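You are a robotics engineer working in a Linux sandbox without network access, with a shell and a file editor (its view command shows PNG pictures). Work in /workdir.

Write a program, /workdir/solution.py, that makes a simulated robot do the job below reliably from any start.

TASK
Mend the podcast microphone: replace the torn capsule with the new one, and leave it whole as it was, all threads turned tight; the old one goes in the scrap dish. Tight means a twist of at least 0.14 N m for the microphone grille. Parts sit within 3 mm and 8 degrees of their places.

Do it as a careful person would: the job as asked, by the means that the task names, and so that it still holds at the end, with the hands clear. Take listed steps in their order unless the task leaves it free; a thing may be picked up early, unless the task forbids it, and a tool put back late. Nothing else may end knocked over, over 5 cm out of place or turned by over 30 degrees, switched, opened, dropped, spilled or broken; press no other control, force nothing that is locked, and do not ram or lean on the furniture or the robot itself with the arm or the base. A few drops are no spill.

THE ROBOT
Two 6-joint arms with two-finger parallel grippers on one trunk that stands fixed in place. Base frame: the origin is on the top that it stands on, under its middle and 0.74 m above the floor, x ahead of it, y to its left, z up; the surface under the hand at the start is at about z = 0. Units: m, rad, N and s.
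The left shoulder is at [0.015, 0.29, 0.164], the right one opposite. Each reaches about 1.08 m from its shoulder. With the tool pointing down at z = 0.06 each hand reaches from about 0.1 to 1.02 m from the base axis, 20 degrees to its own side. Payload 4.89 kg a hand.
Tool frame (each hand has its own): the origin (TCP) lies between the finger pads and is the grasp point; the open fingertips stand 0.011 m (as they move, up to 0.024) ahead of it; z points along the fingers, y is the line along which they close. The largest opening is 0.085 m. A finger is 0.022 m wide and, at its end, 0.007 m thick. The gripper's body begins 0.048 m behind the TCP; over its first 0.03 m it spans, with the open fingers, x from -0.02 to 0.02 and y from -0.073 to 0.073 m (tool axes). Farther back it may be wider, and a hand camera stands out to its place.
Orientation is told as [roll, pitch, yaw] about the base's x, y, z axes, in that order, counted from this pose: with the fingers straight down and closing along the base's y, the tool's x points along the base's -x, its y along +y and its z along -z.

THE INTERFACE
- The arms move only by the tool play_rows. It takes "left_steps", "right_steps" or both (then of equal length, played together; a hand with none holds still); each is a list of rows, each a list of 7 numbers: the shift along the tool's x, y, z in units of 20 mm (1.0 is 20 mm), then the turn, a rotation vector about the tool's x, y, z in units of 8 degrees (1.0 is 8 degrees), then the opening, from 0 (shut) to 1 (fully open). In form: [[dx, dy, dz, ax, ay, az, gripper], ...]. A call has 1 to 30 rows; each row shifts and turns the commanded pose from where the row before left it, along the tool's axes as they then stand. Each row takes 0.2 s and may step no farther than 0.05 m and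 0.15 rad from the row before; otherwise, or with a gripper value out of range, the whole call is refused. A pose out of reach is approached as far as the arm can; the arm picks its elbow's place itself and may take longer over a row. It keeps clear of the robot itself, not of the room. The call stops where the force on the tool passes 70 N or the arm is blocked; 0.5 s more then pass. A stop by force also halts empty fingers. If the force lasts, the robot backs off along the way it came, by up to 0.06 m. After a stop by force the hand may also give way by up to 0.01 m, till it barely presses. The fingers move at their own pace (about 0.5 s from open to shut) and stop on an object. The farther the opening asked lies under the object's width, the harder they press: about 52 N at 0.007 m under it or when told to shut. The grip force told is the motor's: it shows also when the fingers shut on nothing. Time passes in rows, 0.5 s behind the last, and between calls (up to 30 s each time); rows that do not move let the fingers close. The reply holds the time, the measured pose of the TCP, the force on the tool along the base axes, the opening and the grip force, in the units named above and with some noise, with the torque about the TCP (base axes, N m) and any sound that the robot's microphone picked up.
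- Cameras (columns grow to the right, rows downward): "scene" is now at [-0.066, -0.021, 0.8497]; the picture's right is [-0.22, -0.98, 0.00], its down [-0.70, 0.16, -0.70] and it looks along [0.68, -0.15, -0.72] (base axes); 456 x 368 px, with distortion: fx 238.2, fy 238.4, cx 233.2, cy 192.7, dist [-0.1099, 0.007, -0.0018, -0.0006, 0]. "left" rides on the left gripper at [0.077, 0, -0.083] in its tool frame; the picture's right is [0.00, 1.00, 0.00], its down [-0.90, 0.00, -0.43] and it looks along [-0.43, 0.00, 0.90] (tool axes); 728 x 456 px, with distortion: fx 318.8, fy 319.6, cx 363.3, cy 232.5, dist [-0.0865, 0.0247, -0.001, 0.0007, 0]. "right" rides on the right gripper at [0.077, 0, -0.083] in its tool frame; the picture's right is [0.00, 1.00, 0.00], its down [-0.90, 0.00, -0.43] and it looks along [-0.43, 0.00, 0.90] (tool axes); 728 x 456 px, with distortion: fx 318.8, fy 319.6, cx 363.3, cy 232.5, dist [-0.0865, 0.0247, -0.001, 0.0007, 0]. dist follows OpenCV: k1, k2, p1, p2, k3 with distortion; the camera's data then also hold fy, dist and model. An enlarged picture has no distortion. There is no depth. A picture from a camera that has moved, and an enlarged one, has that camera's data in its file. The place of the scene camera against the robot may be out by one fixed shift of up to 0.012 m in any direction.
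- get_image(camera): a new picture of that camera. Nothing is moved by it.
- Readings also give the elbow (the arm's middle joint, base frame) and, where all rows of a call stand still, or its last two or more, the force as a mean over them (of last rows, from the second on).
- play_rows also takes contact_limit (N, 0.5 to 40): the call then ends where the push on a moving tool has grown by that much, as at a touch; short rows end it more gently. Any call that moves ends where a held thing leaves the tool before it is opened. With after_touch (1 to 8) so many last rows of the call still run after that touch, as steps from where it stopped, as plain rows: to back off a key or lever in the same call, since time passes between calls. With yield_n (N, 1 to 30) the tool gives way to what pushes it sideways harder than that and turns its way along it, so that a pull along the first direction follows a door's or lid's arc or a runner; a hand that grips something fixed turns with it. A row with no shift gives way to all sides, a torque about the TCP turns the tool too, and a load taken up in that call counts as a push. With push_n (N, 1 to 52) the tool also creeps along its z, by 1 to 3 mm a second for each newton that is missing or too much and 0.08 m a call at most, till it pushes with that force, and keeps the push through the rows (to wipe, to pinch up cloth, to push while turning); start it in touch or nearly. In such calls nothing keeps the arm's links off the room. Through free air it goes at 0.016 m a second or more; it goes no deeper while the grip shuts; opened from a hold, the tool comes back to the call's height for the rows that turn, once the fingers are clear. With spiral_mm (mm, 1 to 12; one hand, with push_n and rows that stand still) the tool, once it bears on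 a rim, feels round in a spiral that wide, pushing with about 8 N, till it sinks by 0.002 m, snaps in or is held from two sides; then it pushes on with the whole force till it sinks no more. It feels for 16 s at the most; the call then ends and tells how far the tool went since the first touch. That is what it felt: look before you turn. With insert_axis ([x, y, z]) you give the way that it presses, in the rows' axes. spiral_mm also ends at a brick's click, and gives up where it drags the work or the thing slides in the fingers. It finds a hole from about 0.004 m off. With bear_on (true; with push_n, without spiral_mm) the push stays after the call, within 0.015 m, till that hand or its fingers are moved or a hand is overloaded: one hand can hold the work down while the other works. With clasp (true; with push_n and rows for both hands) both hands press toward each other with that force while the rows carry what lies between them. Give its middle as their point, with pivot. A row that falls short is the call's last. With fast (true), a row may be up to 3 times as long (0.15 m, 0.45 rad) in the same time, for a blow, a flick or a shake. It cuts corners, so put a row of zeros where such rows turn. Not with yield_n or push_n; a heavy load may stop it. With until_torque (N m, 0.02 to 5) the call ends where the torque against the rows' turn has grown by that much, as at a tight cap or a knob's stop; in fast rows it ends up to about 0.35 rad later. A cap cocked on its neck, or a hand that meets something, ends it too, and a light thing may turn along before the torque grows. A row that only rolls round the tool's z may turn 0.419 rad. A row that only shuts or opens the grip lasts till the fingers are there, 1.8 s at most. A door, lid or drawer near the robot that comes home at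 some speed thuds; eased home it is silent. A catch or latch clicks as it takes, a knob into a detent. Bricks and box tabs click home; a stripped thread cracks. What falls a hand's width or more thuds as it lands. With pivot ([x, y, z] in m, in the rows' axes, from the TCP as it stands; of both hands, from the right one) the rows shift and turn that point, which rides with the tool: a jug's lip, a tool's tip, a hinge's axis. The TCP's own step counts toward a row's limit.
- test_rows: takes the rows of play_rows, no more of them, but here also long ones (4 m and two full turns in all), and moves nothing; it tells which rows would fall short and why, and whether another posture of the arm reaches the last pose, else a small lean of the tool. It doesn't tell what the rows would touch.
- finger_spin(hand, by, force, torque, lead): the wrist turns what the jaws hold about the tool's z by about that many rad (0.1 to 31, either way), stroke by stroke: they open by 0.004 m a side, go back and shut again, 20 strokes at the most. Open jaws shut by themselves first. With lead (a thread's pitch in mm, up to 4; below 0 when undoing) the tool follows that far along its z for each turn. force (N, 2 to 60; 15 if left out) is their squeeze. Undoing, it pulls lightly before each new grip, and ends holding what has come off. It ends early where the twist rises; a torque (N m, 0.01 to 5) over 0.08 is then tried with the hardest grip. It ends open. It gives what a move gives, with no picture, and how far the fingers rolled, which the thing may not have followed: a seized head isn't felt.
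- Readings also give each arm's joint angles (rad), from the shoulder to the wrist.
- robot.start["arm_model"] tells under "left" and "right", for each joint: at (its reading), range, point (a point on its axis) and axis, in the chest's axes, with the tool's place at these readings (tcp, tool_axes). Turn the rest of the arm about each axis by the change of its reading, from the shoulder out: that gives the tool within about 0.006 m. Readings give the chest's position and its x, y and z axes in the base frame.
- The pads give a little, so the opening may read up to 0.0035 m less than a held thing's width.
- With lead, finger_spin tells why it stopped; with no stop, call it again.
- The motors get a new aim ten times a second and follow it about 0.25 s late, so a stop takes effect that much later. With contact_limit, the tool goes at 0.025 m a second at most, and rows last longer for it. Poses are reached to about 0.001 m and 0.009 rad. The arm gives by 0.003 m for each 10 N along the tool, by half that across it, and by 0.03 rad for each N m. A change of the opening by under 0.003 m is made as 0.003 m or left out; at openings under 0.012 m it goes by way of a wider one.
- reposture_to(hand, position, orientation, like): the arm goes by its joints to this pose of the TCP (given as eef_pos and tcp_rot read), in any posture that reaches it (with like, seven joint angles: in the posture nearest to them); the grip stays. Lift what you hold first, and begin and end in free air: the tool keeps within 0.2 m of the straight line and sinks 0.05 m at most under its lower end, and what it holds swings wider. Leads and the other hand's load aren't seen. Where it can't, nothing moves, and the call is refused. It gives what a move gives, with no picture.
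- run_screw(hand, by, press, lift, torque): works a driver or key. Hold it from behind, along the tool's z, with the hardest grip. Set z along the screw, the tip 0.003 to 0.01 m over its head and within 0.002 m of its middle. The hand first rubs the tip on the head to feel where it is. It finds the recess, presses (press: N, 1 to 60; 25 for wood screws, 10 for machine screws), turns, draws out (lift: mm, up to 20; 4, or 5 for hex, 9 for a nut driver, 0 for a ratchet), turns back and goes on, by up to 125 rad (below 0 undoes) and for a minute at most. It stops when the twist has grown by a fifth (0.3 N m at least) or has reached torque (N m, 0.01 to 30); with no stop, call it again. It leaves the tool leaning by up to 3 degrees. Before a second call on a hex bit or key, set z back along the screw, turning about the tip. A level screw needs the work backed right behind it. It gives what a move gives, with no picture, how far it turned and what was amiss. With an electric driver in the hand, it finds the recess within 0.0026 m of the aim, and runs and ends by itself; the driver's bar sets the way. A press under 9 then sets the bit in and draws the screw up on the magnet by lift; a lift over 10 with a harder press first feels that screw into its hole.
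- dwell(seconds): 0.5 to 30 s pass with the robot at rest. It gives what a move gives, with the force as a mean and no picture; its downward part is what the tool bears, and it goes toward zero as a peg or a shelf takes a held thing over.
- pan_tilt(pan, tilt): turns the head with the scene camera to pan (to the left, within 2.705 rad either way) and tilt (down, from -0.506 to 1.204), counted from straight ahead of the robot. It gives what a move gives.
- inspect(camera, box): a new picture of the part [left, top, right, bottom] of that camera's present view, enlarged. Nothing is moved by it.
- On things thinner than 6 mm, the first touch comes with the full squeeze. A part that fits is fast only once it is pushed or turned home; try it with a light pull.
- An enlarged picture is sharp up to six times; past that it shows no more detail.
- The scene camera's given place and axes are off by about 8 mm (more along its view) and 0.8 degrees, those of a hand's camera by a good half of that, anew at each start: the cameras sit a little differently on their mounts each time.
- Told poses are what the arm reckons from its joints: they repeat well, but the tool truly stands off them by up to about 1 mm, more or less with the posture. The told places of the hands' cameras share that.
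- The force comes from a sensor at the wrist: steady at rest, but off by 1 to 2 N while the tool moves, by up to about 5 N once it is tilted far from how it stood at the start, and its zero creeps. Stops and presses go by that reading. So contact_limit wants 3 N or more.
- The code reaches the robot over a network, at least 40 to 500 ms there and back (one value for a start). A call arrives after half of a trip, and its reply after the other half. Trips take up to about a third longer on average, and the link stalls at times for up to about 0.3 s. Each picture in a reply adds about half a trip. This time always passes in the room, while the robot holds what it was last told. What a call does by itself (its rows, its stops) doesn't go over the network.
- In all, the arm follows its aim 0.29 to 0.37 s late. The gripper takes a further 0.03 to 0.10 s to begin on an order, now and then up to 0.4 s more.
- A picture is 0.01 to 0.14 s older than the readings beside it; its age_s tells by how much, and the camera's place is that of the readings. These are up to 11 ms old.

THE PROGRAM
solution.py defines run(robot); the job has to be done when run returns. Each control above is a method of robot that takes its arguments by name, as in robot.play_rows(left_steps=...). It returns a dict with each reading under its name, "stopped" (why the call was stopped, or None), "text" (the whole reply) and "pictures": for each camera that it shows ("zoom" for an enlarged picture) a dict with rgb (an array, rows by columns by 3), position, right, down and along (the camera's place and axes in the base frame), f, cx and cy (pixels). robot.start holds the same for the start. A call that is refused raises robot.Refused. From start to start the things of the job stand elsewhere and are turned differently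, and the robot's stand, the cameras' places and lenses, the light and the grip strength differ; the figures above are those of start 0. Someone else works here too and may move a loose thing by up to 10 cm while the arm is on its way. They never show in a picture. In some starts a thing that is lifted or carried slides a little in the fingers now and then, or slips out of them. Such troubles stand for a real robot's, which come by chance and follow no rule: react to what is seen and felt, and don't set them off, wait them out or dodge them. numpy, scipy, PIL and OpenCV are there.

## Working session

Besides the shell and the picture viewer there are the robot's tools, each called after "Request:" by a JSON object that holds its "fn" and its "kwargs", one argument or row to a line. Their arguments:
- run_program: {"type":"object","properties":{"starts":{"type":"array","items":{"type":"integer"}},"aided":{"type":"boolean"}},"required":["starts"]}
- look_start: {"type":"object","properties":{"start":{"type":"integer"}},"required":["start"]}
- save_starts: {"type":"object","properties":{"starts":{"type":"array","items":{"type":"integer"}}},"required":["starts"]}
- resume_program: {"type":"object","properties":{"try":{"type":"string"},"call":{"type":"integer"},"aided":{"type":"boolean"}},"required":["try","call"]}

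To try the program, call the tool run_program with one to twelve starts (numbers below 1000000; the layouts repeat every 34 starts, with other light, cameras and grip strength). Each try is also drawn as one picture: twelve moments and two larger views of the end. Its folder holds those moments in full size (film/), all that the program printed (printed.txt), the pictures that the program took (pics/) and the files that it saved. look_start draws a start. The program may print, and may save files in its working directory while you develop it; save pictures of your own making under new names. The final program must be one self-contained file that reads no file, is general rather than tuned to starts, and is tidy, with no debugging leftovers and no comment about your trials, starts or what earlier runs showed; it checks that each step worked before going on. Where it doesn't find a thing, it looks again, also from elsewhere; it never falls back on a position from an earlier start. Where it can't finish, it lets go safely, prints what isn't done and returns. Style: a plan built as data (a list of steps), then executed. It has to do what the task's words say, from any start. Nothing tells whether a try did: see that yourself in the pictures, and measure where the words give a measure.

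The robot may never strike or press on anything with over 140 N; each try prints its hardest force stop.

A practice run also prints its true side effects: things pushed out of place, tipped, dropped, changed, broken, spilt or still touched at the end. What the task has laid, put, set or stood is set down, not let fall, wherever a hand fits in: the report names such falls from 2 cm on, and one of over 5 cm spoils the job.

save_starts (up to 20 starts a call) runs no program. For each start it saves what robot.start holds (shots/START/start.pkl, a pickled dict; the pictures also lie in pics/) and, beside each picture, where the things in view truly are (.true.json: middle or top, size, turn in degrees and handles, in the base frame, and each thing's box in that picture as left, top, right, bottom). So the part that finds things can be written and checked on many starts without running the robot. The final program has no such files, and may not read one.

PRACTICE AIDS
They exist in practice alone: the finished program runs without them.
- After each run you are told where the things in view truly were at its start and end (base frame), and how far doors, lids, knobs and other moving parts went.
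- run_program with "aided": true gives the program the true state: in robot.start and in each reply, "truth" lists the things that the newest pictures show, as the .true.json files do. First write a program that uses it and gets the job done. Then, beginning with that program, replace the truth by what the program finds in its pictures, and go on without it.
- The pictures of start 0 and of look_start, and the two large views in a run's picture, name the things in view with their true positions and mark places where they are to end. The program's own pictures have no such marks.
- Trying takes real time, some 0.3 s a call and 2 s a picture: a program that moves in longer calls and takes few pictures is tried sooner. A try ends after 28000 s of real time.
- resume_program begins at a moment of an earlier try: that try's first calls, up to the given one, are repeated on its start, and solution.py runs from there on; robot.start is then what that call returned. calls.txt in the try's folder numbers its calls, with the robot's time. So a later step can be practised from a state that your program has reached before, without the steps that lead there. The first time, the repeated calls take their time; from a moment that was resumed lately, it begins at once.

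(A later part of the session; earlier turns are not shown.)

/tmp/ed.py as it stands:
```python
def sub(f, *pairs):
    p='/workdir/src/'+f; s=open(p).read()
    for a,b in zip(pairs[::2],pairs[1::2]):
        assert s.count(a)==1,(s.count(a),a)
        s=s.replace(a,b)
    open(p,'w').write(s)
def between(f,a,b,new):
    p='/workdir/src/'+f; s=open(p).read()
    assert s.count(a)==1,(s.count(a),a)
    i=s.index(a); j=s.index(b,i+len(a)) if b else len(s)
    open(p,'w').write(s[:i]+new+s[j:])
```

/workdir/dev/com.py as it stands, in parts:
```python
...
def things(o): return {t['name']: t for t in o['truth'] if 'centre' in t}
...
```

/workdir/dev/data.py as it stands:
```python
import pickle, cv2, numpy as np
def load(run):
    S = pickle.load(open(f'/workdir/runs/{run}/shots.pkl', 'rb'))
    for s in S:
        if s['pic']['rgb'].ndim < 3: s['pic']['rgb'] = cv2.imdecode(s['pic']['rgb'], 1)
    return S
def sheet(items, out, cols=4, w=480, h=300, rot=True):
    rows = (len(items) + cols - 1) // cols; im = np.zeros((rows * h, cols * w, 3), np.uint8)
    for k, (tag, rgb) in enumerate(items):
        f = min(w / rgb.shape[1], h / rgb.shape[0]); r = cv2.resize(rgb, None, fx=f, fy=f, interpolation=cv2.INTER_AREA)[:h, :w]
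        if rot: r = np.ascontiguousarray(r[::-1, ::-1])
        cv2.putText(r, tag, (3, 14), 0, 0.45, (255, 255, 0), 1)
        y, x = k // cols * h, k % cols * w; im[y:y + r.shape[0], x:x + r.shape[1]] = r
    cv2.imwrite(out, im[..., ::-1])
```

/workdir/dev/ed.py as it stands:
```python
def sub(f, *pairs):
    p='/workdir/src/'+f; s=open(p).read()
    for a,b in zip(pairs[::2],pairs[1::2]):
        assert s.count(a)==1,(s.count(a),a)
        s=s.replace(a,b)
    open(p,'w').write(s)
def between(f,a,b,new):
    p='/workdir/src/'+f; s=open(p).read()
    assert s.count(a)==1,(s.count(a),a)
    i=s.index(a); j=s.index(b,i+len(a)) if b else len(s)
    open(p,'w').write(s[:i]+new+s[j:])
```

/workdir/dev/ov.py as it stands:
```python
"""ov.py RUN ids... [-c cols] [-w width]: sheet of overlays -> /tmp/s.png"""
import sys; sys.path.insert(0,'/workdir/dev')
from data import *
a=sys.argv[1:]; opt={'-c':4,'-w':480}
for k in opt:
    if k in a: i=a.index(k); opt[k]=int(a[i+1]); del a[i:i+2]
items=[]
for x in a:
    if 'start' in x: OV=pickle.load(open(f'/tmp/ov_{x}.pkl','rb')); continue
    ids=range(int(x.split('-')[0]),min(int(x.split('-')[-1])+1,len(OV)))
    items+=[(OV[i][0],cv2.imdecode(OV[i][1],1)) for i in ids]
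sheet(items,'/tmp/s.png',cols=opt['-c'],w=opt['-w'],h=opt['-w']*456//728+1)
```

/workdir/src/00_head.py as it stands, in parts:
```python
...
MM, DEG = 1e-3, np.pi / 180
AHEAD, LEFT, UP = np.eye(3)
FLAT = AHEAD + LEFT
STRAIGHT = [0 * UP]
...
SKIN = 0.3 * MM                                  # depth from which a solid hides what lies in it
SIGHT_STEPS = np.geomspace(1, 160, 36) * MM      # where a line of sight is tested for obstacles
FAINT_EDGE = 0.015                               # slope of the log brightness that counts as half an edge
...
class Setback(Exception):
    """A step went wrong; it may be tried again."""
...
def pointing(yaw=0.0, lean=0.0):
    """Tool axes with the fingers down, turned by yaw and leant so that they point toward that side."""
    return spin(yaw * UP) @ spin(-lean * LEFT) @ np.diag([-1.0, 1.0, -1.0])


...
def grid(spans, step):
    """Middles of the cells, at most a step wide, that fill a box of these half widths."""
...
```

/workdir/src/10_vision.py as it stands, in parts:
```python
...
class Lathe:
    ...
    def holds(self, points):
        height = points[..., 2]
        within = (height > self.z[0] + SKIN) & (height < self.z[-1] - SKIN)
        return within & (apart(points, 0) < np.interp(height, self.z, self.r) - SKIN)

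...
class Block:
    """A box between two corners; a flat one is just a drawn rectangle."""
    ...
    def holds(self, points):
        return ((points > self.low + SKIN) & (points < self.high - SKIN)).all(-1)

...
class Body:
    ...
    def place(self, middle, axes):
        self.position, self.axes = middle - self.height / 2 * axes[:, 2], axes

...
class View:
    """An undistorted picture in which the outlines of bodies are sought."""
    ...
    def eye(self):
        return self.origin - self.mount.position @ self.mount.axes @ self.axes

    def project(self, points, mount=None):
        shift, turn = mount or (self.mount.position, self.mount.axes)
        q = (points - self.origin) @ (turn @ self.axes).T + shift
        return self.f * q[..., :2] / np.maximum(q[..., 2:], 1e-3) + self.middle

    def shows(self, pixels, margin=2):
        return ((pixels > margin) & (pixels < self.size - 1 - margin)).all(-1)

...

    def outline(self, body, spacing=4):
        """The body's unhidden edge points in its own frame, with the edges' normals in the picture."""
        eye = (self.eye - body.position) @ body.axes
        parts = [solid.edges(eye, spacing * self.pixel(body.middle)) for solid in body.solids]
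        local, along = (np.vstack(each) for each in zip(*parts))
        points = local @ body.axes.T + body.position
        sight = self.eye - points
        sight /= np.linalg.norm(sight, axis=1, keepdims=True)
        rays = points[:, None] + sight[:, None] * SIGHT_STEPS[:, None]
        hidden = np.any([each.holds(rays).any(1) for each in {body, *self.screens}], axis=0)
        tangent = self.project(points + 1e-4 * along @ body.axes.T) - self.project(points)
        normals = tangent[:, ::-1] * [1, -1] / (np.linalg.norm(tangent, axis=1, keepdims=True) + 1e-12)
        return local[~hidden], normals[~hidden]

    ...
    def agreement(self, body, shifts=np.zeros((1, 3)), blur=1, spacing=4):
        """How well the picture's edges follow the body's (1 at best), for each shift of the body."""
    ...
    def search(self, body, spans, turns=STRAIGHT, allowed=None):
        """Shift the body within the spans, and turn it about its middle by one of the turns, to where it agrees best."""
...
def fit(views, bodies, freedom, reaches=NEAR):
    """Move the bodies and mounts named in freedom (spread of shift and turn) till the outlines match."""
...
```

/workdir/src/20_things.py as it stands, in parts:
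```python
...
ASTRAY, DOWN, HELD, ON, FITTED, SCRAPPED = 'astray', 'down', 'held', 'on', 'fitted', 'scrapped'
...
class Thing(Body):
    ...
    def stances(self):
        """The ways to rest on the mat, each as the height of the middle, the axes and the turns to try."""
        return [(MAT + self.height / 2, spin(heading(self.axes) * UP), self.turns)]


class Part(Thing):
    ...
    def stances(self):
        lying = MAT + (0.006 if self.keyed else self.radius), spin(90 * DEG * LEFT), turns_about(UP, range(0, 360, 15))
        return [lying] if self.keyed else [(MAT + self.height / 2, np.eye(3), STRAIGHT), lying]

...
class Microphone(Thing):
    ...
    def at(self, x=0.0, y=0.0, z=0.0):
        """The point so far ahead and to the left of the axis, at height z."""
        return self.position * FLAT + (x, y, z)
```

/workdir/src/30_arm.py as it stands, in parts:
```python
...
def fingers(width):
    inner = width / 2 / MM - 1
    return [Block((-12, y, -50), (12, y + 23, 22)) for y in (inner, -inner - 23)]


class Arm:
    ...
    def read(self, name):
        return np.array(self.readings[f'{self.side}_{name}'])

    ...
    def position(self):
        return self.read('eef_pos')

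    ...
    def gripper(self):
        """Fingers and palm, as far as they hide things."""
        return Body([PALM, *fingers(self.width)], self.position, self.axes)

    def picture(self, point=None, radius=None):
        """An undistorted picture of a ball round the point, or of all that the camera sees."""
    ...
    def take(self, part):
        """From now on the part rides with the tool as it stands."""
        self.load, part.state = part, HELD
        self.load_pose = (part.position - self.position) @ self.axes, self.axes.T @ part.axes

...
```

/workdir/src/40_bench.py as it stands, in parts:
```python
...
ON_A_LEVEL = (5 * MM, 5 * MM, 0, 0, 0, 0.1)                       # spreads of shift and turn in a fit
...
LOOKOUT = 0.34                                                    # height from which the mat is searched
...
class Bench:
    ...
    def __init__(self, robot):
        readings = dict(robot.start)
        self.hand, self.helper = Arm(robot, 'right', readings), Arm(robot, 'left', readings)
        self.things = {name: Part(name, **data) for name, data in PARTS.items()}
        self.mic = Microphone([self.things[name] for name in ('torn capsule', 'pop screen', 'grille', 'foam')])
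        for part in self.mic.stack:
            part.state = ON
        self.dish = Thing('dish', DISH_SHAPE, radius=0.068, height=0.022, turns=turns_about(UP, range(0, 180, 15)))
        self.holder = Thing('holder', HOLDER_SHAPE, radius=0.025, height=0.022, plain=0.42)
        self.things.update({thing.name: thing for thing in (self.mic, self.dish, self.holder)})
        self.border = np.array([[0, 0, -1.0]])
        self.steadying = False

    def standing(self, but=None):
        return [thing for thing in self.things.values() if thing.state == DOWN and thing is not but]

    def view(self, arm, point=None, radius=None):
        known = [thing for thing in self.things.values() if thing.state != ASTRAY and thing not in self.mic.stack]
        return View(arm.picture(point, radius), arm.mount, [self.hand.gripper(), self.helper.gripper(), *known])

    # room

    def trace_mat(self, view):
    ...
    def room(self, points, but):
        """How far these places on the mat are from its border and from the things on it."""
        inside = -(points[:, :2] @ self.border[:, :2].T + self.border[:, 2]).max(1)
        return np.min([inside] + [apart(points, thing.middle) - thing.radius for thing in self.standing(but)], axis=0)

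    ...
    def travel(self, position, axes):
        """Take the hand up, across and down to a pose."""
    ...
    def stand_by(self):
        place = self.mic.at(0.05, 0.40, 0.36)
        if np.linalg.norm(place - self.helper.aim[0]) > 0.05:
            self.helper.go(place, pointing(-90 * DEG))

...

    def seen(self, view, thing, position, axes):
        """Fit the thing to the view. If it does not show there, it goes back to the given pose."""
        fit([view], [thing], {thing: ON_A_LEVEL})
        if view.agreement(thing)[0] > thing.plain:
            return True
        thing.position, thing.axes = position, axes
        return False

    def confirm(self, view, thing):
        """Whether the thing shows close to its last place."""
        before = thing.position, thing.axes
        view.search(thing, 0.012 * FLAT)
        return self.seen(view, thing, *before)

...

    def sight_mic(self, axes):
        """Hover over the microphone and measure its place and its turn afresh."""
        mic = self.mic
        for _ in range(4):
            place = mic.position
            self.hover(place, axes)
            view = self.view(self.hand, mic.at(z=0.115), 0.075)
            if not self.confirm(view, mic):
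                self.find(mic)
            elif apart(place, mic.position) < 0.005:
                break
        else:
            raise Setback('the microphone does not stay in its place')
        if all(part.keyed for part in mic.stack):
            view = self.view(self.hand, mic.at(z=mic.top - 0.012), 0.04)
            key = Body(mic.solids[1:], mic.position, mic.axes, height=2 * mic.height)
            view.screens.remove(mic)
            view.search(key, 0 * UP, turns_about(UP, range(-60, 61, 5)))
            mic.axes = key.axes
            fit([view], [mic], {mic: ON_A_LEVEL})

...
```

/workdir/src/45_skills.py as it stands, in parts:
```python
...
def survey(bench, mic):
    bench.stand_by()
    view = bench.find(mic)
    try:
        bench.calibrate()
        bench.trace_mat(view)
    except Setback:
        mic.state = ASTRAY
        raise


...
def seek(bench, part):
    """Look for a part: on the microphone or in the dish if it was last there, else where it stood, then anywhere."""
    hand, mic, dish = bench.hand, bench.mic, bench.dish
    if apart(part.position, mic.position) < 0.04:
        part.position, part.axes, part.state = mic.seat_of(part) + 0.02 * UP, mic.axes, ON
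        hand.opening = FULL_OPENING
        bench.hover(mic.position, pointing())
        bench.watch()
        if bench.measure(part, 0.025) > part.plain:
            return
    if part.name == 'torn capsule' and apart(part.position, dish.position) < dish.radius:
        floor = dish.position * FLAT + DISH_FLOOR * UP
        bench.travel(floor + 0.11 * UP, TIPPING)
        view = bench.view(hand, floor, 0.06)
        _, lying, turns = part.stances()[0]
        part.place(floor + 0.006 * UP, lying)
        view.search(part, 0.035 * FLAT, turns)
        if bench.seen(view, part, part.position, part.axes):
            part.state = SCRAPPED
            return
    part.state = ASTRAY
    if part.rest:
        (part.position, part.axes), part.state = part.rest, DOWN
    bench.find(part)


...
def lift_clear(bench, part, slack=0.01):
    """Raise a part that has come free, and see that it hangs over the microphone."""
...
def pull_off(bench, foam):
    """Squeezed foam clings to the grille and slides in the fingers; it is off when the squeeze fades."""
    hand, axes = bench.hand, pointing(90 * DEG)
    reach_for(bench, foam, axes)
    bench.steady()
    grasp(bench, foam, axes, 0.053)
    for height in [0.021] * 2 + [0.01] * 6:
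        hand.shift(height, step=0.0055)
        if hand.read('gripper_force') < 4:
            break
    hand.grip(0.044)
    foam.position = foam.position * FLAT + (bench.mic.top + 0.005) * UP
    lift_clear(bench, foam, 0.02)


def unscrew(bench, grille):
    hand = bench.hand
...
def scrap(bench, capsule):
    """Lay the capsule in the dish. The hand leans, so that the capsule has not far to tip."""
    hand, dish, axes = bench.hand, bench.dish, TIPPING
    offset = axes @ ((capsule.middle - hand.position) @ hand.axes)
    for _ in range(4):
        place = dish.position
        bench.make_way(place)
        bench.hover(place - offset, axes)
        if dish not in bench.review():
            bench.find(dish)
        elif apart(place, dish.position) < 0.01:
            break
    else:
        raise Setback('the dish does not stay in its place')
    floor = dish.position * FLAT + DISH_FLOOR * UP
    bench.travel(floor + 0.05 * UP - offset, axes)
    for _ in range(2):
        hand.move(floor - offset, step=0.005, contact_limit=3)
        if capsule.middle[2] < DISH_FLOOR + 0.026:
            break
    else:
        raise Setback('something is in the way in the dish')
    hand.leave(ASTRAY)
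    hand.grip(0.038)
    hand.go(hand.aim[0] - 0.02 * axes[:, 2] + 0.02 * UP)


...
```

View /tmp/s.png

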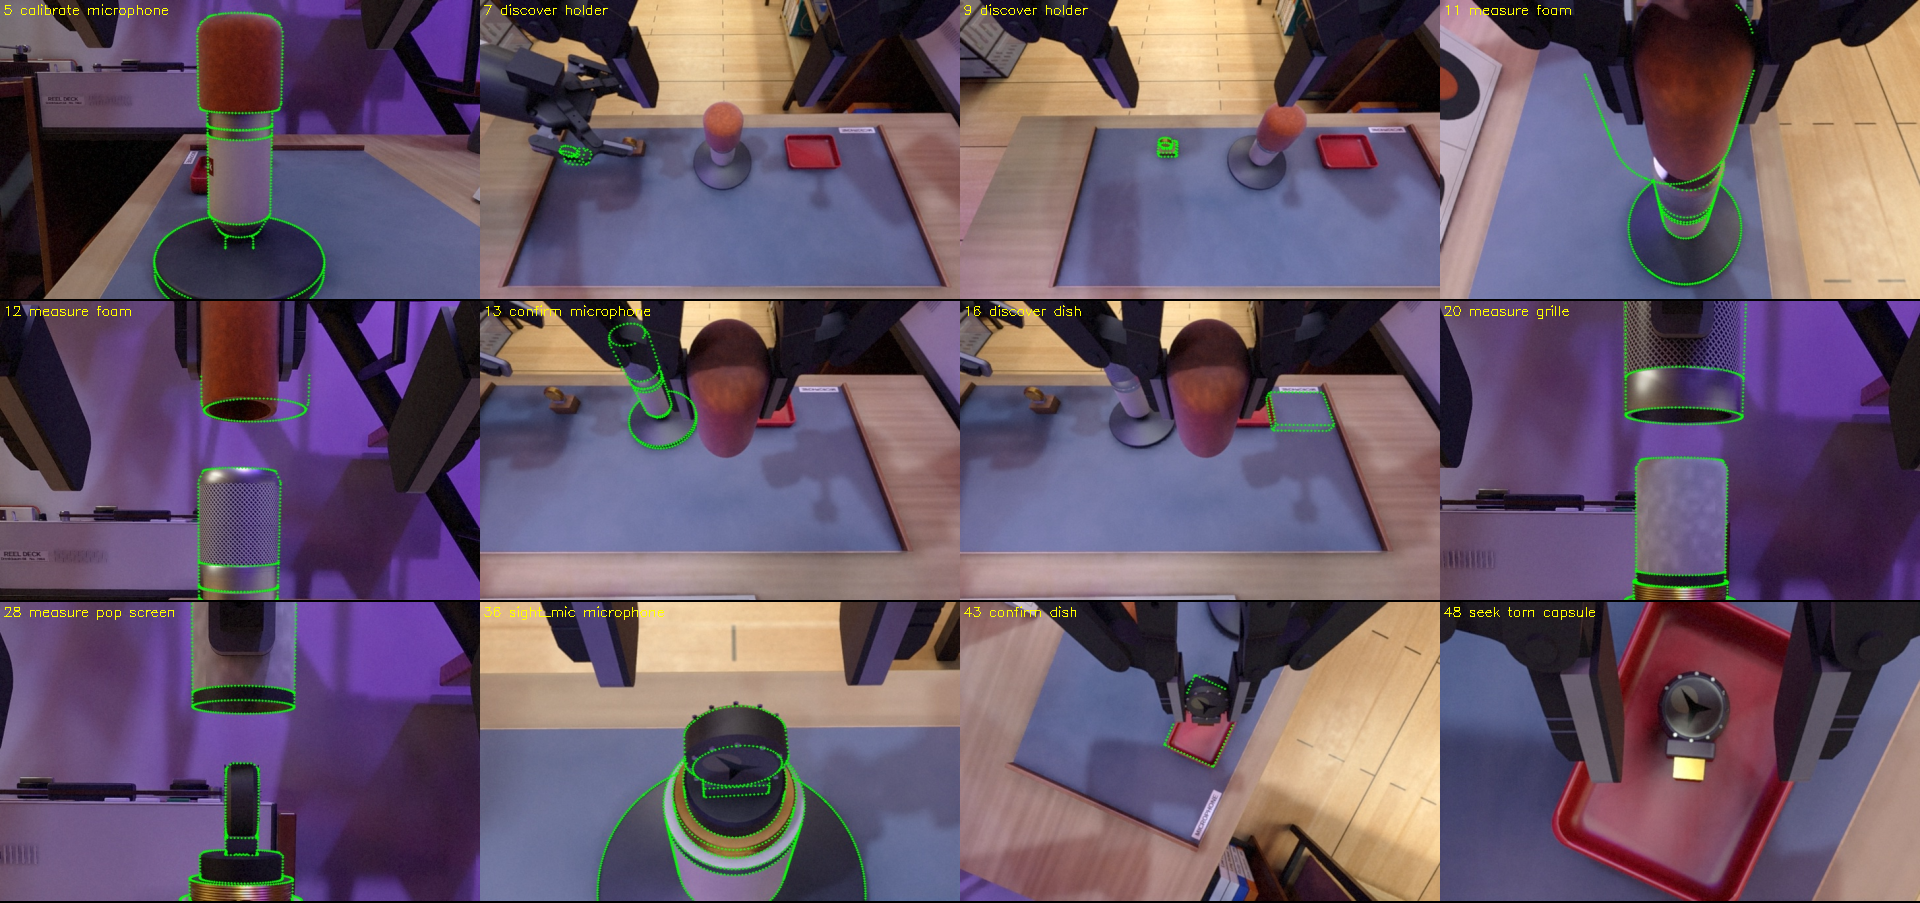

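```bash
cd /workdir && for r in 019_start12 014_start12; do echo $r; grep -E "grille|LOST" runs/$r/log.txt runs/$r/printed.txt 2>/dev/null| cut -d: -f2- | cut -c1-150 | head -14; done; grep -A12 '== seek torn' /tmp/log_021_start4.txt | head -3; grep -B6 'cannot reach' /tmp/log_021_start4.txt | cut -c1-200;  sed -n '/== pull_off/,/== unscrew/p' /tmp/log_021_start4.txt | grep '^   \.' | cut -c1-190
```

```text
019_start12
      truth start 0.0 microphone grille [0.59, 0.035, 0.153] 90.0 0
      truth off microphone grille 113.4 inner pop screen [0.589, 0.035, 0.153] 90.0 0
      truth off microphone grille 113.4 microphone grille [0.591, 0.035, 0.22] -84.0 1
      truth held microphone grille 120.9 microphone grille [0.449, 0.035, 0.064] 101.0 1
      truth scene take_off 127.9 microphone grille [0.449, 0.035, 0.043] 101.0 0
      truth fetch microphone grille 265.4 microphone grille [0.478, -0.016, 0.043] 104.0 0
gripped microphone grille t272.5 r [0.4787, -0.0168, 0.0551] [-0.004, -0.005, 0.003] F [-0.6, 0.1, 0.7] T [0.0, -0.07, 0.0] w 0.0467 g 23.4  
LOST microphone grille t274.3 r [0.4779, -0.0167, 0.1891] [-0.002, -0.009, 0.003] F [-0.4, 0.1, -1.0] T [-0.03, -0.07, -0.04] w 0.0421 g 0.1  row 6 (r
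      truth lost 278.4 microphone grille [0.479, -0.018, 0.043] 100.0 0
gripped microphone grille t286.4 r [0.4791, -0.0179, 0.0549] [0.0, 0.002, -0.003] F [-0.3, -0.1, 1.1] T [0.01, 0.01, 0.0] w 0.0467 g 24.2  
      truth carry microphone grille 290.5 microphone grille [0.59, 0.035, 0.233] 100.0 0
      truth side microphone grille 293.2 microphone grille [0.59, 0.036, 0.216] 100.0 0
aligned microphone grille t293.2 r [0.5909, 0.0362, 0.2284] [0.0, 0.002, -0.003] F [0.1, 0.4, -0.2] T [-0.07, 0.02, 0.01] w 0.0467 g 24.1  
microphone grille on t297.4 r [0.5912, 0.0356, 0.1679] [0.0, 0.002, -0.005] F [-0.2, 0.4, 1.1] T [-0.1, -0.04, 0.0] w 0.0467 g 24.0  row 15 (right han
014_start12
      truth start 0.0 microphone grille [0.59, 0.035, 0.153] 90.0 0
== seek torn capsule t257.7
   . #163 t259.0 r n3 [0.6073, -0.2134, 0.1244] [0.004, 0.52, 2.01] F [0.9, 0.5, 0.1] Tz -0.07 w 0.038 g 0.2  
   . #164 t260.2 r n2 [0.6084, -0.213, 0.1243] [-0.002, 0.532, 2.009] F [-0.2, 0.2, 0.6] Tz -0.01 w 0.038 g 0.0  
  > discover ov[56] torn capsule ag [0.06] err [ 53.9 135.6  -4.0] yaw 120.0/-250 tilt 90.0/90
   . #196 t325.4 r n6 [0.571, -0.0161, 0.3397] [0.0, 0.0, -0.004] F [-0.7, 0.8, 0.6] Tz 0.01 w 0.052 g 0.0  
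   . #197 t326.5 r n2 [0.5698, -0.015, 0.3397] [0.0, 0.0, -0.004] F [-0.3, 0.0, 0.1] Tz 0.0 w 0.052 g 0.1  
  > discover ov[57] torn capsule ag [0.4] err [-165.2  312.4   -4.0] yaw -150.5/-250 tilt 90.0/90
== pick_up torn capsule t326.5
   . #199 t333.4 r n20 [0.4477, 0.0904, 0.2043] [-0.002, 0.0, -2.349] F [-0.3, -0.3, 0.4] Tz 0.01 w 0.044 g 0.1  
!! Setback in the step "scrap the torn capsule": the right hand cannot reach its place.
   . #34 t50.8 r n12 [0.5905, -0.0151, 0.246] [0.002, -0.003, 1.571] F [0.0, 0.4, 0.2] Tz 0.01 w 0.0765 g 0.1  
   . #35 t51.9 r n2 [0.5904, -0.0149, 0.2461] [0.002, -0.001, 1.571] F [-0.2, 0.4, 0.0] Tz 0.02 w 0.0765 g 0.0  
   . #37 t55.2 l n10 [0.5897, 0.1228, 0.18] [-0.005, -0.958, -1.564] F [-0.3, -2.7, -1.1] Tz 0.01 w 0.0853 g 0.1  
   . #38 t56.5 l n3 [0.579, 0.0457, 0.1209] [0.005, -0.96, -1.401] F [-0.2, -2.8, -0.6] Tz 0.06 w 0.0705 g 0.0  
   . #39 t60.0 l n14 [0.5897, -0.0106, 0.0804] [0.007, -0.962, -1.403] F [0.3, -3.1, -0.3] Tz 0.0 w 0.0705 g 0.0  
   . #40 t62.2 l n1 [0.5896, -0.0105, 0.0804] [0.004, -0.96, -1.398] F [-0.26, -2.66, 0.02] Tz -0.76 w 0.0465 g 51.4  
   . #41 t63.2 l n1 [0.5897, -0.0103, 0.0803] [0.003, -0.962, -1.4] F [0.1, -4.3, 5.5] Tz 1.08 w 0.0465 g 52.3  
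   . #42 t67.3 r n17 [0.5905, -0.0153, 0.1635] [0.0, -0.001, 1.571] F [-0.2, -0.1, 0.5] Tz 0.03 w 0.0765 g 0.1  
   . #43 t69.1 r n1 [0.59, -0.0155, 0.1641] [-0.005, 0.005, 1.571] F [-0.89, -0.04, 2.16] Tz 0.0 w 0.0573 g 24.0  
   . #44 t70.6 r n4 [0.59, -0.0159, 0.1761] [0.0, 0.009, 1.569] F [-0.7, -0.6, -16.3] Tz -0.04 w 0.0573 g 24.3  
   . #45 t72.2 r n4 [0.5902, -0.0152, 0.2001] [-0.003, 0.005, 1.569] F [-0.7, -0.7, -20.4] Tz 0.01 w 0.0575 g 25.3  
   . #46 t73.3 r n2 [0.5898, -0.0154, 0.209] [-0.005, 0.005, 1.569] F [-0.5, -1.4, -18.4] Tz -0.06 w 0.0575 g 25.2  
   . #47 t74.4 r n2 [0.5896, -0.0155, 0.2192] [-0.011, 0.007, 1.569] F [-1.3, -1.6, -13.1] Tz -0.06 w 0.0565 g 23.8  
   . #48 t75.5 r n2 [0.5905, -0.0151, 0.2347] [-0.005, 0.005, 1.571] F [-0.4, -0.3, -0.3] Tz 0.0 w 0.052 g 1.8  
   . #49 t76.7 r n1 [0.5905, -0.0152, 0.2346] [-0.005, 0.005, 1.571] F [-0.26, -0.19, -0.29] Tz 0.0 w 0.0428 g 3.7  
   . #50 t78.6 l n1 [0.5892, -0.0104, 0.0789] [0.002, -0.961, -1.4] F [-0.17, -2.62, -1.06] Tz 0.05 w 0.0755 g 0.0  
   . #51 t79.8 l n2 [0.579, 0.0458, 0.1182] [0.002, -0.963, -1.398] F [0.2, -3.1, -0.4] Tz 0.01 w 0.0755 g 0.2  
   . #52 t81.3 l n4 [0.5903, 0.1232, 0.1798] [-0.005, -0.963, -1.569] F [-0.3, -3.4, -1.9] Tz 0.0 w 0.0853 g 0.1  
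   . #53 t82.8 r n4 [0.59, -0.0154, 0.2598] [-0.005, 0.005, 1.571] F [0.4, 0.6, -0.5] Tz -0.01 w 0.0428 g 4.1  
   . #56 t86.8 r n12 [0.4461, -0.1287, 0.2505] [-0.014, -0.019, 0.0] F [-0.1, 0.4, -0.2] Tz 0.01 w 0.0428 g 4.2  
   . #57 t88.0 r n2 [0.446, -0.1287, 0.2513] [-0.014, -0.019, 0.002] F [-0.3, -0.3, -0.1] Tz 0.01 w 0.0428 g 4.0  
   . #59 t91.3 r n7 [0.4457, -0.128, 0.0804] [-0.014, -0.019, 0.002] F [-0.4, -0.2, 0.3] Tz 0.02 w 0.0428 g 4.4  
   . #60 t93.6 r n7 [0.4462, -0.1281, 0.0502] [-0.014, -0.019, 0.002] F [-0.2, 0.0, 0.4] Tz 0.02 w 0.0428 g 3.6  row 7 (right hand): the force on the tool changed by as much as 
   . #61 t94.7 r n1 [0.4463, -0.1281, 0.0505] [-0.014, -0.019, 0.002] F [-0.3, 0.23, 0.2] Tz 0.01 w 0.0765 g 0.0  
   . #62 t96.0 r n3 [0.4462, -0.128, 0.1206] [-0.014, -0.019, 0.002] F [-0.3, 0.3, -0.3] Tz 0.0 w 0.0765 g 0.1  
```

```bash
cd /workdir && python3 - <<'E'
exec(open('/workdir/dev/ed.py').read())
sub('00_head.py',"SIGHT_STEPS = np.geomspace(1, 160, 36) * MM      # where a line of sight is tested for obstacles","SIGHT_STEPS = np.r_[np.geomspace(0.006, 0.5, 30), np.linspace(0.52, 0.92, 18)]   # along a line of sight")
sub('10_vision.py','''        sight = self.eye - points
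        sight /= np.linalg.norm(sight, axis=1, keepdims=True)
        rays = points[:, None] + sight[:, None] * SIGHT_STEPS[:, None]
        hidden = np.any([each.holds(rays).any(1) for each in {body, *self.screens}], axis=0)
''','''        hidden = self.hidden(points, {body, *self.screens})
''','''    def outline(self''','''    def hidden(self, points, screens):
        rays = points[:, None] + (self.eye - points)[:, None] * SIGHT_STEPS[:, None]
        return np.any([each.holds(rays).any(1) for each in screens], axis=0)

    def faces(self, body):
        """Whether most of the body is in the picture and nothing else is in the way."""
        points = body.middle + grid((body.radius, body.radius, body.height / 2), body.radius / 2)[0] @ body.axes.T
        return np.mean(self.shows(self.project(points)) & ~self.hidden(points, set(self.screens) - {body})) > 0.7

    def outline(self''')
sub('30_arm.py',"    return [Block((-12, y, -50), (12, y + 23, 22)) for y in (inner, -inner - 23)]",
"    return [Block((-12, y, -50), (12, y + 18, 22)) for y in (inner, -inner - 18)] + \\\n           [Block((-16, y, -50), (16, y + 34, -12)) for y in (inner + 6, -inner - 40)]")
between('40_bench.py',"    def view(","    # room",'''    def view(self, arm, point=None, radius=None):
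        solid = [thing for thing in self.things.values()
                 if thing.state != ASTRAY and thing is not self.dish and thing not in self.mic.stack]
        return View(arm.picture(point, radius), arm.mount, [self.hand.gripper(), self.helper.gripper(), *solid])

''')
between('40_bench.py',"    def seen(","    def sight_mic(",'''    def confirm(self, view, thing, span=0.012, turns=STRAIGHT):
        """Whether the thing shows close to its last place. If so, its pose is brought up to date."""
        before = thing.position, thing.axes
        view.search(thing, span * FLAT, turns)
        fit([view], [thing], {thing: ON_A_LEVEL})
        if view.agreement(thing)[0] > thing.plain:
            return True
        thing.position, thing.axes = before
        return False

    def discover(self, view, thing, spans):
        """Whether the thing shows clearly, standing or lying, within the spans round its last place."""
        before, middle, found = (thing.position, thing.axes), thing.middle, []
        for height, axes, turns in thing.stances():
            thing.place(middle * FLAT + height * UP, axes)
            view.search(thing, spans, turns, lambda points: self.room(points, thing) > 0.005)
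            fit([view], [thing], {thing: ON_A_LEVEL})
            found.append((view.agreement(thing)[0] * view.faces(thing), thing.position, thing.axes))
        score, *pose = max(found, key=lambda each: each[0])
        thing.position, thing.axes = pose if score > thing.plain + 0.1 else before
        return score > thing.plain + 0.1

    def review(self):
        """Follow the larger loose things that should be in sight but have been moved."""
        view = self.view(self.hand)
        for thing in self.standing(self.holder):
            if thing.radius > 0.015 and view.faces(thing) and not self.confirm(view, thing):
                self.discover(view, thing, 0.12 * FLAT)

    def find(self, thing):
        """Search the whole mat, from one lookout after the other. Returns the view that shows the thing."""
        self.stand_by()
        for x, y in ((-0.08, 0), (-0.08, -0.12), (-0.08, 0.12), (-0.02, 0)):
            self.travel(self.mic.at(x, y, LOOKOUT), pointing())
            view = self.view(self.hand)
            if (thing.state == DOWN and self.confirm(view, thing)) or self.discover(view, thing, (0.3, 0.45, 0)):
                thing.state = DOWN
                return view
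        raise Setback(f'the {thing.name} is not to be seen')

''')
sub('40_bench.py',"height=0.022, plain=0.42)","height=0.022, plain=0.33)")
sub('45_skills.py',"    bench.stand_by()\n    view = bench.find(mic)","    view = bench.find(mic)",
"""        view.search(part, 0.035 * FLAT, turns)
        if bench.seen(view, part, part.position, part.axes):""","""        if bench.confirm(view, part, 0.035, turns):""",
"    lift_clear(bench, foam, 0.02)\n","    lift_clear(bench, foam, 0.02)\n    foam.position, foam.axes = hand.position * FLAT + foam.position[2] * UP, np.eye(3)\n    hand.take(foam)\n",
"        if dish not in bench.review():\n","        if not bench.confirm(bench.view(hand, place, 0.09), dish):\n")
E
dev/build.sh dev/rec.py && python3 /tmp/fake.py | tail -2
```

```text
1259 solution.py
Not done: find the new capsule; take off the foam; take off the grille; take off the pop screen; scrap the torn capsule; plug in the new capsule; put on the pop screen; screw on the grille; put on the foam.
27
```

Request:
{"fn": "run_program", "kwargs": {
  "starts": [4,12,6,23],
  "aided": true
}}

```text
start 4: the program ran to its end; ended at 561 s after 371 calls; force stops 0; side effects: none; picture: runs/022_start4/film.png
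truly, at the start (base frame, m): foam windscreen middle [0.59, -0.015, 0.164], turned 90.0 degrees; new capsule middle [0.62, 0.185, 0.045], turned 90.0 degrees; microphone grille middle [0.59, -0.015, 0.153], turned 90.0 degrees; scrap dish top [0.61, -0.215, 0.014], turned 90.0 degrees; scrap dish middle [0.61, -0.215, 0.021], turned 90.0 degrees; podcast microphone middle [0.59, -0.015, 0.074], turned 90.0 degrees
truly, at the end (base frame, m): foam windscreen middle [0.591, -0.014, 0.164], turned -2.0 degrees; new capsule middle [0.592, -0.014, 0.151], turned 92.0 degrees; microphone grille middle [0.592, -0.014, 0.153], turned 106.0 degrees; torn capsule middle [0.608, -0.208, 0.02], turned -154.0 degrees; scrap dish top [0.61, -0.215, 0.014], turned 90.0 degrees; podcast microphone middle [0.592, -0.014, 0.074], turned 92.0 degrees; podcast microphone tray middle [0.52, -0.015, 0.016], turned 90.0 degrees; scrap dish middle [0.61, -0.215, 0.021], turned 90.0 degrees
Setback in the step "put on the foam": the foam has left the fingers.
The microphone is mended.

start 12: the program ran to its end; ended at 470 s after 298 calls; force stops 0; side effects: mic capsule is still touched; picture: runs/022_start12/film.png
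truly, at the start (base frame, m): foam windscreen middle [0.59, 0.035, 0.164], turned 90.0 degrees; new capsule middle [0.62, 0.235, 0.045], turned 90.0 degrees; microphone grille middle [0.59, 0.035, 0.153], turned 90.0 degrees; scrap dish top [0.61, -0.165, 0.014], turned 90.0 degrees; scrap dish middle [0.61, -0.165, 0.021], turned 90.0 degrees; podcast microphone middle [0.59, 0.035, 0.074], turned 90.0 degrees; podcast microphone tray middle [0.52, 0.035, 0.016], turned 90.0 degrees
truly, at the end (base frame, m): foam windscreen middle [0.448, -0.071, 0.042], turned 0.0 degrees; new capsule middle [0.573, 0.081, 0.239], turned 79.0 degrees; microphone grille middle [0.445, 0.034, 0.043], turned 65.0 degrees; scrap dish top [0.61, -0.165, 0.014], turned 90.0 degrees; podcast microphone middle [0.59, 0.036, 0.074], turned 91.0 degrees; podcast microphone tray middle [0.52, 0.035, 0.016], turned 90.0 degrees; scrap dish middle [0.61, -0.165, 0.021], turned 90.0 degrees; microphone leaflet middle [0.214, 0.022, 0.133], turned 95.0 degrees
Setback in the step "plug in the new capsule": the new capsule does not go on.
Setback in the step "plug in the new capsule": the new capsule has not snapped in.
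Setback in the step "plug in the new capsule": the right hand met something on its way.
Setback in the step "plug in the new capsule": the right hand met something on its way.
Setback in the step "plug in the new capsule": the right hand met something on its way.
Setback in the step "plug in the new capsule": the right hand met something on its way.
Setback in the step "plug in the new capsule": the right hand met something on its way.
Setback in the step "plug in the new capsule": the right hand met something on its way.
Setback in the step "plug in the new capsule": the right hand met something on its way.
Setback in the step "plug in the new capsule": the right hand met something on its way.
Setback in the step "plug in the new capsule": the right hand met something on its way.
Setback in the step "plug in the new capsule": the right hand met something on its way.
Setback in the step "plug in the new capsule": the right hand met something on its way.
Setback in the step "plug in the new capsule": the right hand met something on its way.
Setback in the step "plug in the new capsule": the right hand met something on its way.
Not done: plug in the new capsule; put on the pop screen; screw on the grille; put on the foam.

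start 6: the program ran to its end; ended at 563 s after 360 calls; force stops 0; side effects: none; picture: runs/022_start6/film.png
truly, at the start (base frame, m): foam windscreen middle [0.59, -0.115, 0.164], turned 90.0 degrees; new capsule middle [0.62, 0.085, 0.045], turned 90.0 degrees; microphone grille middle [0.59, -0.115, 0.153], turned 90.0 degrees; scrap dish top [0.61, -0.315, 0.014], turned 90.0 degrees; microphone leaflet middle [0.194, -0.111, 0.133], turned 81.0 degrees; podcast microphone middle [0.59, -0.115, 0.074], turned 90.0 degrees
truly, at the end (base frame, m): inner pop screen middle [0.444, -0.009, 0.035], turned 83.0 degrees; foam windscreen middle [0.443, -0.221, 0.042], turned 0.0 degrees; new capsule middle [0.589, -0.115, 0.151], turned 93.0 degrees; microphone grille middle [0.443, -0.12, 0.043], turned 78.0 degrees; torn capsule middle [0.605, -0.309, 0.02], turned -156.0 degrees; scrap dish top [0.61, -0.315, 0.014], turned 90.0 degrees; podcast microphone middle [0.589, -0.115, 0.074], turned 92.0 degrees; podcast microphone tray middle [0.52, -0.115, 0.016], turned 90.0 degrees; microphone leaflet middle [0.205, -0.114, 0.133], turned 83.0 degrees; scrap dish middle [0.61, -0.315, 0.021], turned 90.0 degrees
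Setback in the step "plug in the new capsule": the new capsule does not go on.
Setback in the step "plug in the new capsule": the new capsule does not go on.
Setback in the step "plug in the new capsule": the new capsule does not go on.
Setback in the step "plug in the new capsule": the new capsule does not sit straight.
Setback in the step "plug in the new capsule": the new capsule is not where it was.
Setback in the step "plug in the new capsule": the new capsule is not where it was.
Setback in the step "plug in the new capsule": the new capsule is not where it was.
Setback in the step "plug in the new capsule": the new capsule is not where it was.
Setback in the step "plug in the new capsule": the new capsule is not where it was.
Not done: plug in the new capsule; put on the pop screen; screw on the grille; put on the foam.

start 23: the program ran to its end; ended at 613 s after 361 calls; force stops 0; side effects: none; picture: runs/022_start23/film.png
truly, at the start (base frame, m): foam windscreen middle [0.59, -0.065, 0.164], turned 90.0 degrees; new capsule middle [0.62, 0.135, 0.045], turned 90.0 degrees; microphone grille middle [0.59, -0.065, 0.153], turned 90.0 degrees; scrap dish top [0.61, -0.265, 0.014], turned 90.0 degrees; microphone leaflet middle [0.182, -0.11, 0.133], turned 83.0 degrees; podcast microphone tray middle [0.52, -0.065, 0.016], turned 90.0 degrees; podcast microphone middle [0.59, -0.065, 0.074], turned 90.0 degrees; scrap dish middle [0.61, -0.265, 0.021], turned 90.0 degrees
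truly, at the end (base frame, m): foam windscreen middle [0.591, -0.066, 0.164], turned 6.0 degrees; new capsule middle [0.59, -0.065, 0.151], turned 93.0 degrees; microphone grille middle [0.59, -0.065, 0.153], turned 101.0 degrees; torn capsule middle [0.609, -0.261, 0.02], turned -156.0 degrees; scrap dish top [0.61, -0.265, 0.014], turned 90.0 degrees; podcast microphone middle [0.59, -0.065, 0.074], turned 91.0 degrees; podcast microphone tray middle [0.52, -0.065, 0.016], turned 90.0 degrees; scrap dish middle [0.61, -0.265, 0.021], turned 90.0 degrees
Setback in the step "put on the foam": the fingers have missed the foam.
The microphone is mended.
```

```bash
cd /workdir && cat > dev/rp.sh <<'E'
#!/bin/bash
cd /workdir; ls runs | grep "^$1" | OMP_NUM_THREADS=1 OPENBLAS_NUM_THREADS=1 xargs -P2 -I{} python3 dev/replay.py {} $2
E
chmod +x dev/rp.sh; dev/rp.sh 022; for r in 4 23 12 6; do echo "#### $r"; sed -n '/== pick_up new/,/== pick_up pop/p' /tmp/log_022_start$r.txt | grep -v '^   \.' | grep -v 'confirm.*\(foam\|grille\|screen\|dish\)' | sed 's/microphone/mic/; s/new capsule/new/' | cut -c1-215 | head -$([ $r = 6 -o $r = 12 ] && echo 17 || echo 12); done
```

```text
#### 4
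== pick_up new t252.3
  > confirm ov[30] new ag [0.72] err [ 1.2 -0.3 -0.5] yaw 2.3/0 tilt 0.0/0
== plug_in new t279.1
  > confirm ov[31] mic ag [0.89] err [ 0.3 -1.0  0.0] yaw 2.8/2 tilt 0.0/0
  > sight_mic ov[32] mic ag [0.88] err [ 0.5 -1.0  0.0] yaw 2.6/2 tilt 0.0/0
  > measure ov[33, 34] mic ag [0.87, 0.74] err [ 0.3 -0.9  0.0] yaw 3.0/2 tilt 0.0/0 | new ag [-0.01, 0.29] err [-2.5 -1.6 -9.2] yaw 3.4/1 tilt 3.0/0 mount [-1.0  6.1  2.1]
  > measure ov[35, 36] mic ag [0.85, 0.75] err [ 0.6 -1.0  0.0] yaw 3.0/2 tilt 0.0/0 | new ag [0.11, 0.15] err [ 1.6 -0.7 -6.7] yaw 3.2/0 tilt 6.7/3 mount [-1.2  6.1  2.1]
  > measure ov[37, 38] mic ag [0.86, 0.77] err [ 0.4 -0.9  0.0] yaw 3.0/2 tilt 0.0/0 | new ag [0.11, 0.23] err [ 0.6 -1.0 -7.3] yaw 1.6/0 tilt 1.8/4 mount [-1.1  6.1  2.1]
  > measure ov[39, 40] mic ag [0.83, 0.76] err [ 0.4 -0.9  0.0] yaw 3.4/2 tilt 0.0/0 | new ag [0.08, 0.29] err [ 0.3 -0.7 -8.8] yaw 2.3/1 tilt 3.9/3 mount [-1.1  6.1  2.1]
  > measure ov[41, 42] mic ag [0.83, 0.76] err [ 0.2 -0.8  0.0] yaw 2.7/2 tilt 0.0/0 | new ag [-0.04, 0.21] err [ 1.2 -1.1 -9.4] yaw 3.7/2 tilt 1.0/3 mount [-0.9  6.1  2.1]
  > measure ov[43, 44] mic ag [0.92, 0.78] err [-0.1 -0.8  0.0] yaw 1.8/2 tilt 0.0/0 | new ag [0.62, 0.53] err [-0.1 -0.7 -0.3] yaw 1.9/2 tilt 0.4/0 mount [-0.5  6.1  2.1]
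== pick_up pop screen t330.1
#### 23
== pick_up new t277.9
  > confirm ov[30] new ag [0.69] err [ 2.3  0.5 -0.5] yaw -1.9/0 tilt 0.0/0
== plug_in new t309.4
  > confirm ov[31] mic ag [0.91] err [ 1.1 -0.1  0.0] yaw 2.5/1 tilt 0.0/0
  > sight_mic ov[32] mic ag [0.88] err [ 1.4 -0.0  0.0] yaw 4.0/1 tilt 0.0/0
  > measure ov[33, 34] mic ag [0.89, 0.74] err [1.5 0.0 0.0] yaw 2.4/1 tilt 0.0/0 | new ag [0.59, 0.43] err [2.3 1.2 0.2] yaw 4.9/5 tilt 4.2/2 mount [-4.2 -2.4  1.4]
  > measure ov[35, 36] mic ag [0.77, 0.71] err [ 1.8 -0.0  0.0] yaw 1.6/1 tilt 0.0/0 | new ag [0.63, 0.4] err [2.2 1.4 0.3] yaw 2.3/3 tilt 0.9/5 mount [-4.6 -2.3  1.4]
  > measure ov[37, 38] mic ag [0.92, 0.72] err [1.0 0.3 0.0] yaw 1.8/1 tilt 0.0/0 | new ag [0.63, 0.47] err [0.9 0.3 0.2] yaw 1.8/3 tilt 0.4/0 mount [-4.1 -2.3  1.4]
== pick_up pop screen t350.1
#### 12
== pick_up new t271.4
  > confirm ov[30] new ag [0.67] err [ 1.1  0.2 -0.5] yaw -2.7/0 tilt 0.0/0
== plug_in new t299.3
  > confirm ov[31] mic ag [0.92] err [0.7 0.8 0.0] yaw 1.8/1 tilt 0.0/0
  > sight_mic ov[32] mic ag [0.9] err [0.9 0.8 0.0] yaw 1.2/1 tilt 0.0/0
  > measure ov[33, 34] mic ag [0.89, 0.75] err [0.8 0.7 0.0] yaw 1.4/1 tilt 0.0/0 | new ag [0.63, 0.23] err [ 2.1 -0.1  0.0] yaw 1.7/4 tilt 4.3/0 mount [ 2.0  1.7 -6.5]
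  > measure ov[35, 36] mic ag [0.86, 0.75] err [1.2 0.7 0.0] yaw 2.0/1 tilt 0.0/0 | new ag [0.72, 0.34] err [0.1 0.5 0.5] yaw 0.5/4 tilt 6.1/4 mount [ 1.6  1.7 -6.5]
  > measure ov[37, 38] mic ag [0.87, 0.75] err [1.0 0.6 0.0] yaw 2.7/1 tilt 0.0/0 | new ag [0.72, 0.43] err [ 0.2 -0.4  1.0] yaw 1.6/5 tilt 0.1/2 mount [ 1.8  1.7 -6.5]
!! Setback in the step "plug in the new": the new capsule does not go on.
== plug_in new t328.2
  > confirm ov[39] mic ag [0.92] err [0.8 0.7 0.0] yaw 2.5/1 tilt 0.0/0
  > sight_mic ov[40] mic ag [0.91] err [1.0 0.7 0.0] yaw 2.3/1 tilt 0.0/0
  > measure ov[41, 42] mic ag [0.89, 0.76] err [0.9 0.6 0.0] yaw 2.1/1 tilt 0.0/0 | new ag [0.1, 0.24] err [-0.6  0.4 -8.0] yaw 1.6/6 tilt 10.6/4 mount [ 1.9  1.7 -6.5]
  > measure ov[43, 44] mic ag [0.87, 0.76] err [0.9 0.6 0.0] yaw 2.4/1 tilt 0.0/0 | new ag [0.05, 0.16] err [ 1.3  0.6 -5.5] yaw 1.1/6 tilt 10.3/10 mount [ 1.9  1.7 -6.5]
  > measure ov[45, 46] mic ag [0.85, 0.77] err [1.2 0.7 0.0] yaw 2.2/1 tilt 0.0/0 | new ag [0.01, 0.13] err [ 3.0  0.6 -4.8] yaw 1.8/6 tilt 0.9/20 mount [ 1.6  1.7 -6.5]
  > measure ov[47, 48] mic ag [0.84, 0.77] err [1.7 0.8 0.0] yaw 2.6/1 tilt 0.0/0 | new ag [0.03, 0.25] err [ 3.0  0.5 -5.8] yaw 1.8/7 tilt 1.9/20 mount [ 1.1  1.8 -6.5]
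  > measure ov[49, 50] mic ag [0.82, 0.76] err [1.6 0.9 0.0] yaw 3.8/1 tilt 0.0/0 | new ag [0.02, 0.22] err [ 2.6  0.4 -4.9] yaw 2.5/8 tilt 5.4/18 mount [ 1.2  1.7 -6.5]
#### 6
== pick_up new t275.9
  > confirm ov[31] new ag [0.67] err [-0.4  0.3 -0.5] yaw -0.4/0 tilt 0.0/0
== plug_in new t305.1
  > confirm ov[32] mic ag [0.92] err [-0.1  0.0  0.0] yaw 1.9/1 tilt 0.0/0
  > sight_mic ov[33] mic ag [0.9] err [0.1 0.1 0.0] yaw 1.5/1 tilt 0.0/0
  > measure ov[34, 35] mic ag [0.87, 0.75] err [0.0 0.1 0.0] yaw 1.9/1 tilt 0.0/0 | new ag [0.66, 0.27] err [ 0.7  0.2 -0.1] yaw 1.1/2 tilt 5.2/0 mount [2.2 2.0 0.8]
  > measure ov[36, 37] mic ag [0.86, 0.76] err [0.4 0.1 0.0] yaw 2.4/1 tilt 0.0/0 | new ag [0.71, 0.38] err [-1.5 -0.1  0.3] yaw 0.7/2 tilt 7.5/5 mount [1.8 2.1 0.8]
  > measure ov[38, 39] mic ag [0.85, 0.76] err [0.1 0.3 0.0] yaw 1.8/1 tilt 0.0/0 | new ag [0.69, 0.31] err [0.2 0.3 0.2] yaw 1.7/4 tilt 6.2/3 mount [2.1 2.1 0.8]
  > measure ov[40, 41] mic ag [0.85, 0.76] err [0.1 0.3 0.0] yaw 2.2/1 tilt 0.0/0 | new ag [0.44, 0.3] err [-1.8  0.2 -0.3] yaw 1.5/4 tilt 7.2/3 mount [2.1 2.1 0.8]
  > measure ov[42, 43] mic ag [0.85, 0.76] err [0.4 0.2 0.0] yaw 1.7/1 tilt 0.0/0 | new ag [0.37, 0.41] err [-1.6  0.3  0.1] yaw 2.5/5 tilt 2.5/4 mount [1.9 2.1 0.8]
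!! Setback in the step "plug in the new": the new capsule does not go on.
== plug_in new t343.5
  > confirm ov[44] mic ag [0.92] err [-0.3  0.2  0.0] yaw 1.8/1 tilt 0.0/0
  > sight_mic ov[45] mic ag [0.91] err [-0.1  0.3  0.0] yaw 1.5/1 tilt 0.0/0
  > measure ov[46, 47] mic ag [0.92, 0.76] err [-0.2  0.2  0.0] yaw 1.6/1 tilt 0.0/0 | new ag [0.66, 0.46] err [ 0.4 -0.3 -0.4] yaw 1.8/4 tilt 10.8/6 mount [2.4 2.0 0.8]
  > measure ov[48, 49] mic ag [0.85, 0.76] err [-0.0  0.1  0.0] yaw 1.6/1 tilt 0.0/0 | new ag [0.44, 0.34] err [-1.2  0.2 -0.7] yaw 1.4/4 tilt 6.9/5 mount [2.3 2.0 0.8]
  > measure ov[50, 51] mic ag [0.85, 0.76] err [-0.0  0.0  0.0] yaw 1.7/1 tilt 0.0/0 | new ag [0.71, 0.38] err [-0.3 -0.6  1.0] yaw 0.7/4 tilt 3.0/3 mount [2.3 2.0 0.8]
```

```bash
cd /workdir && python3 dev/ov.py 022_start4 33-36 022_start6 34-37 022_start12 33-34 37-38 -c 4 -w 490
```

```text
(no output)
```

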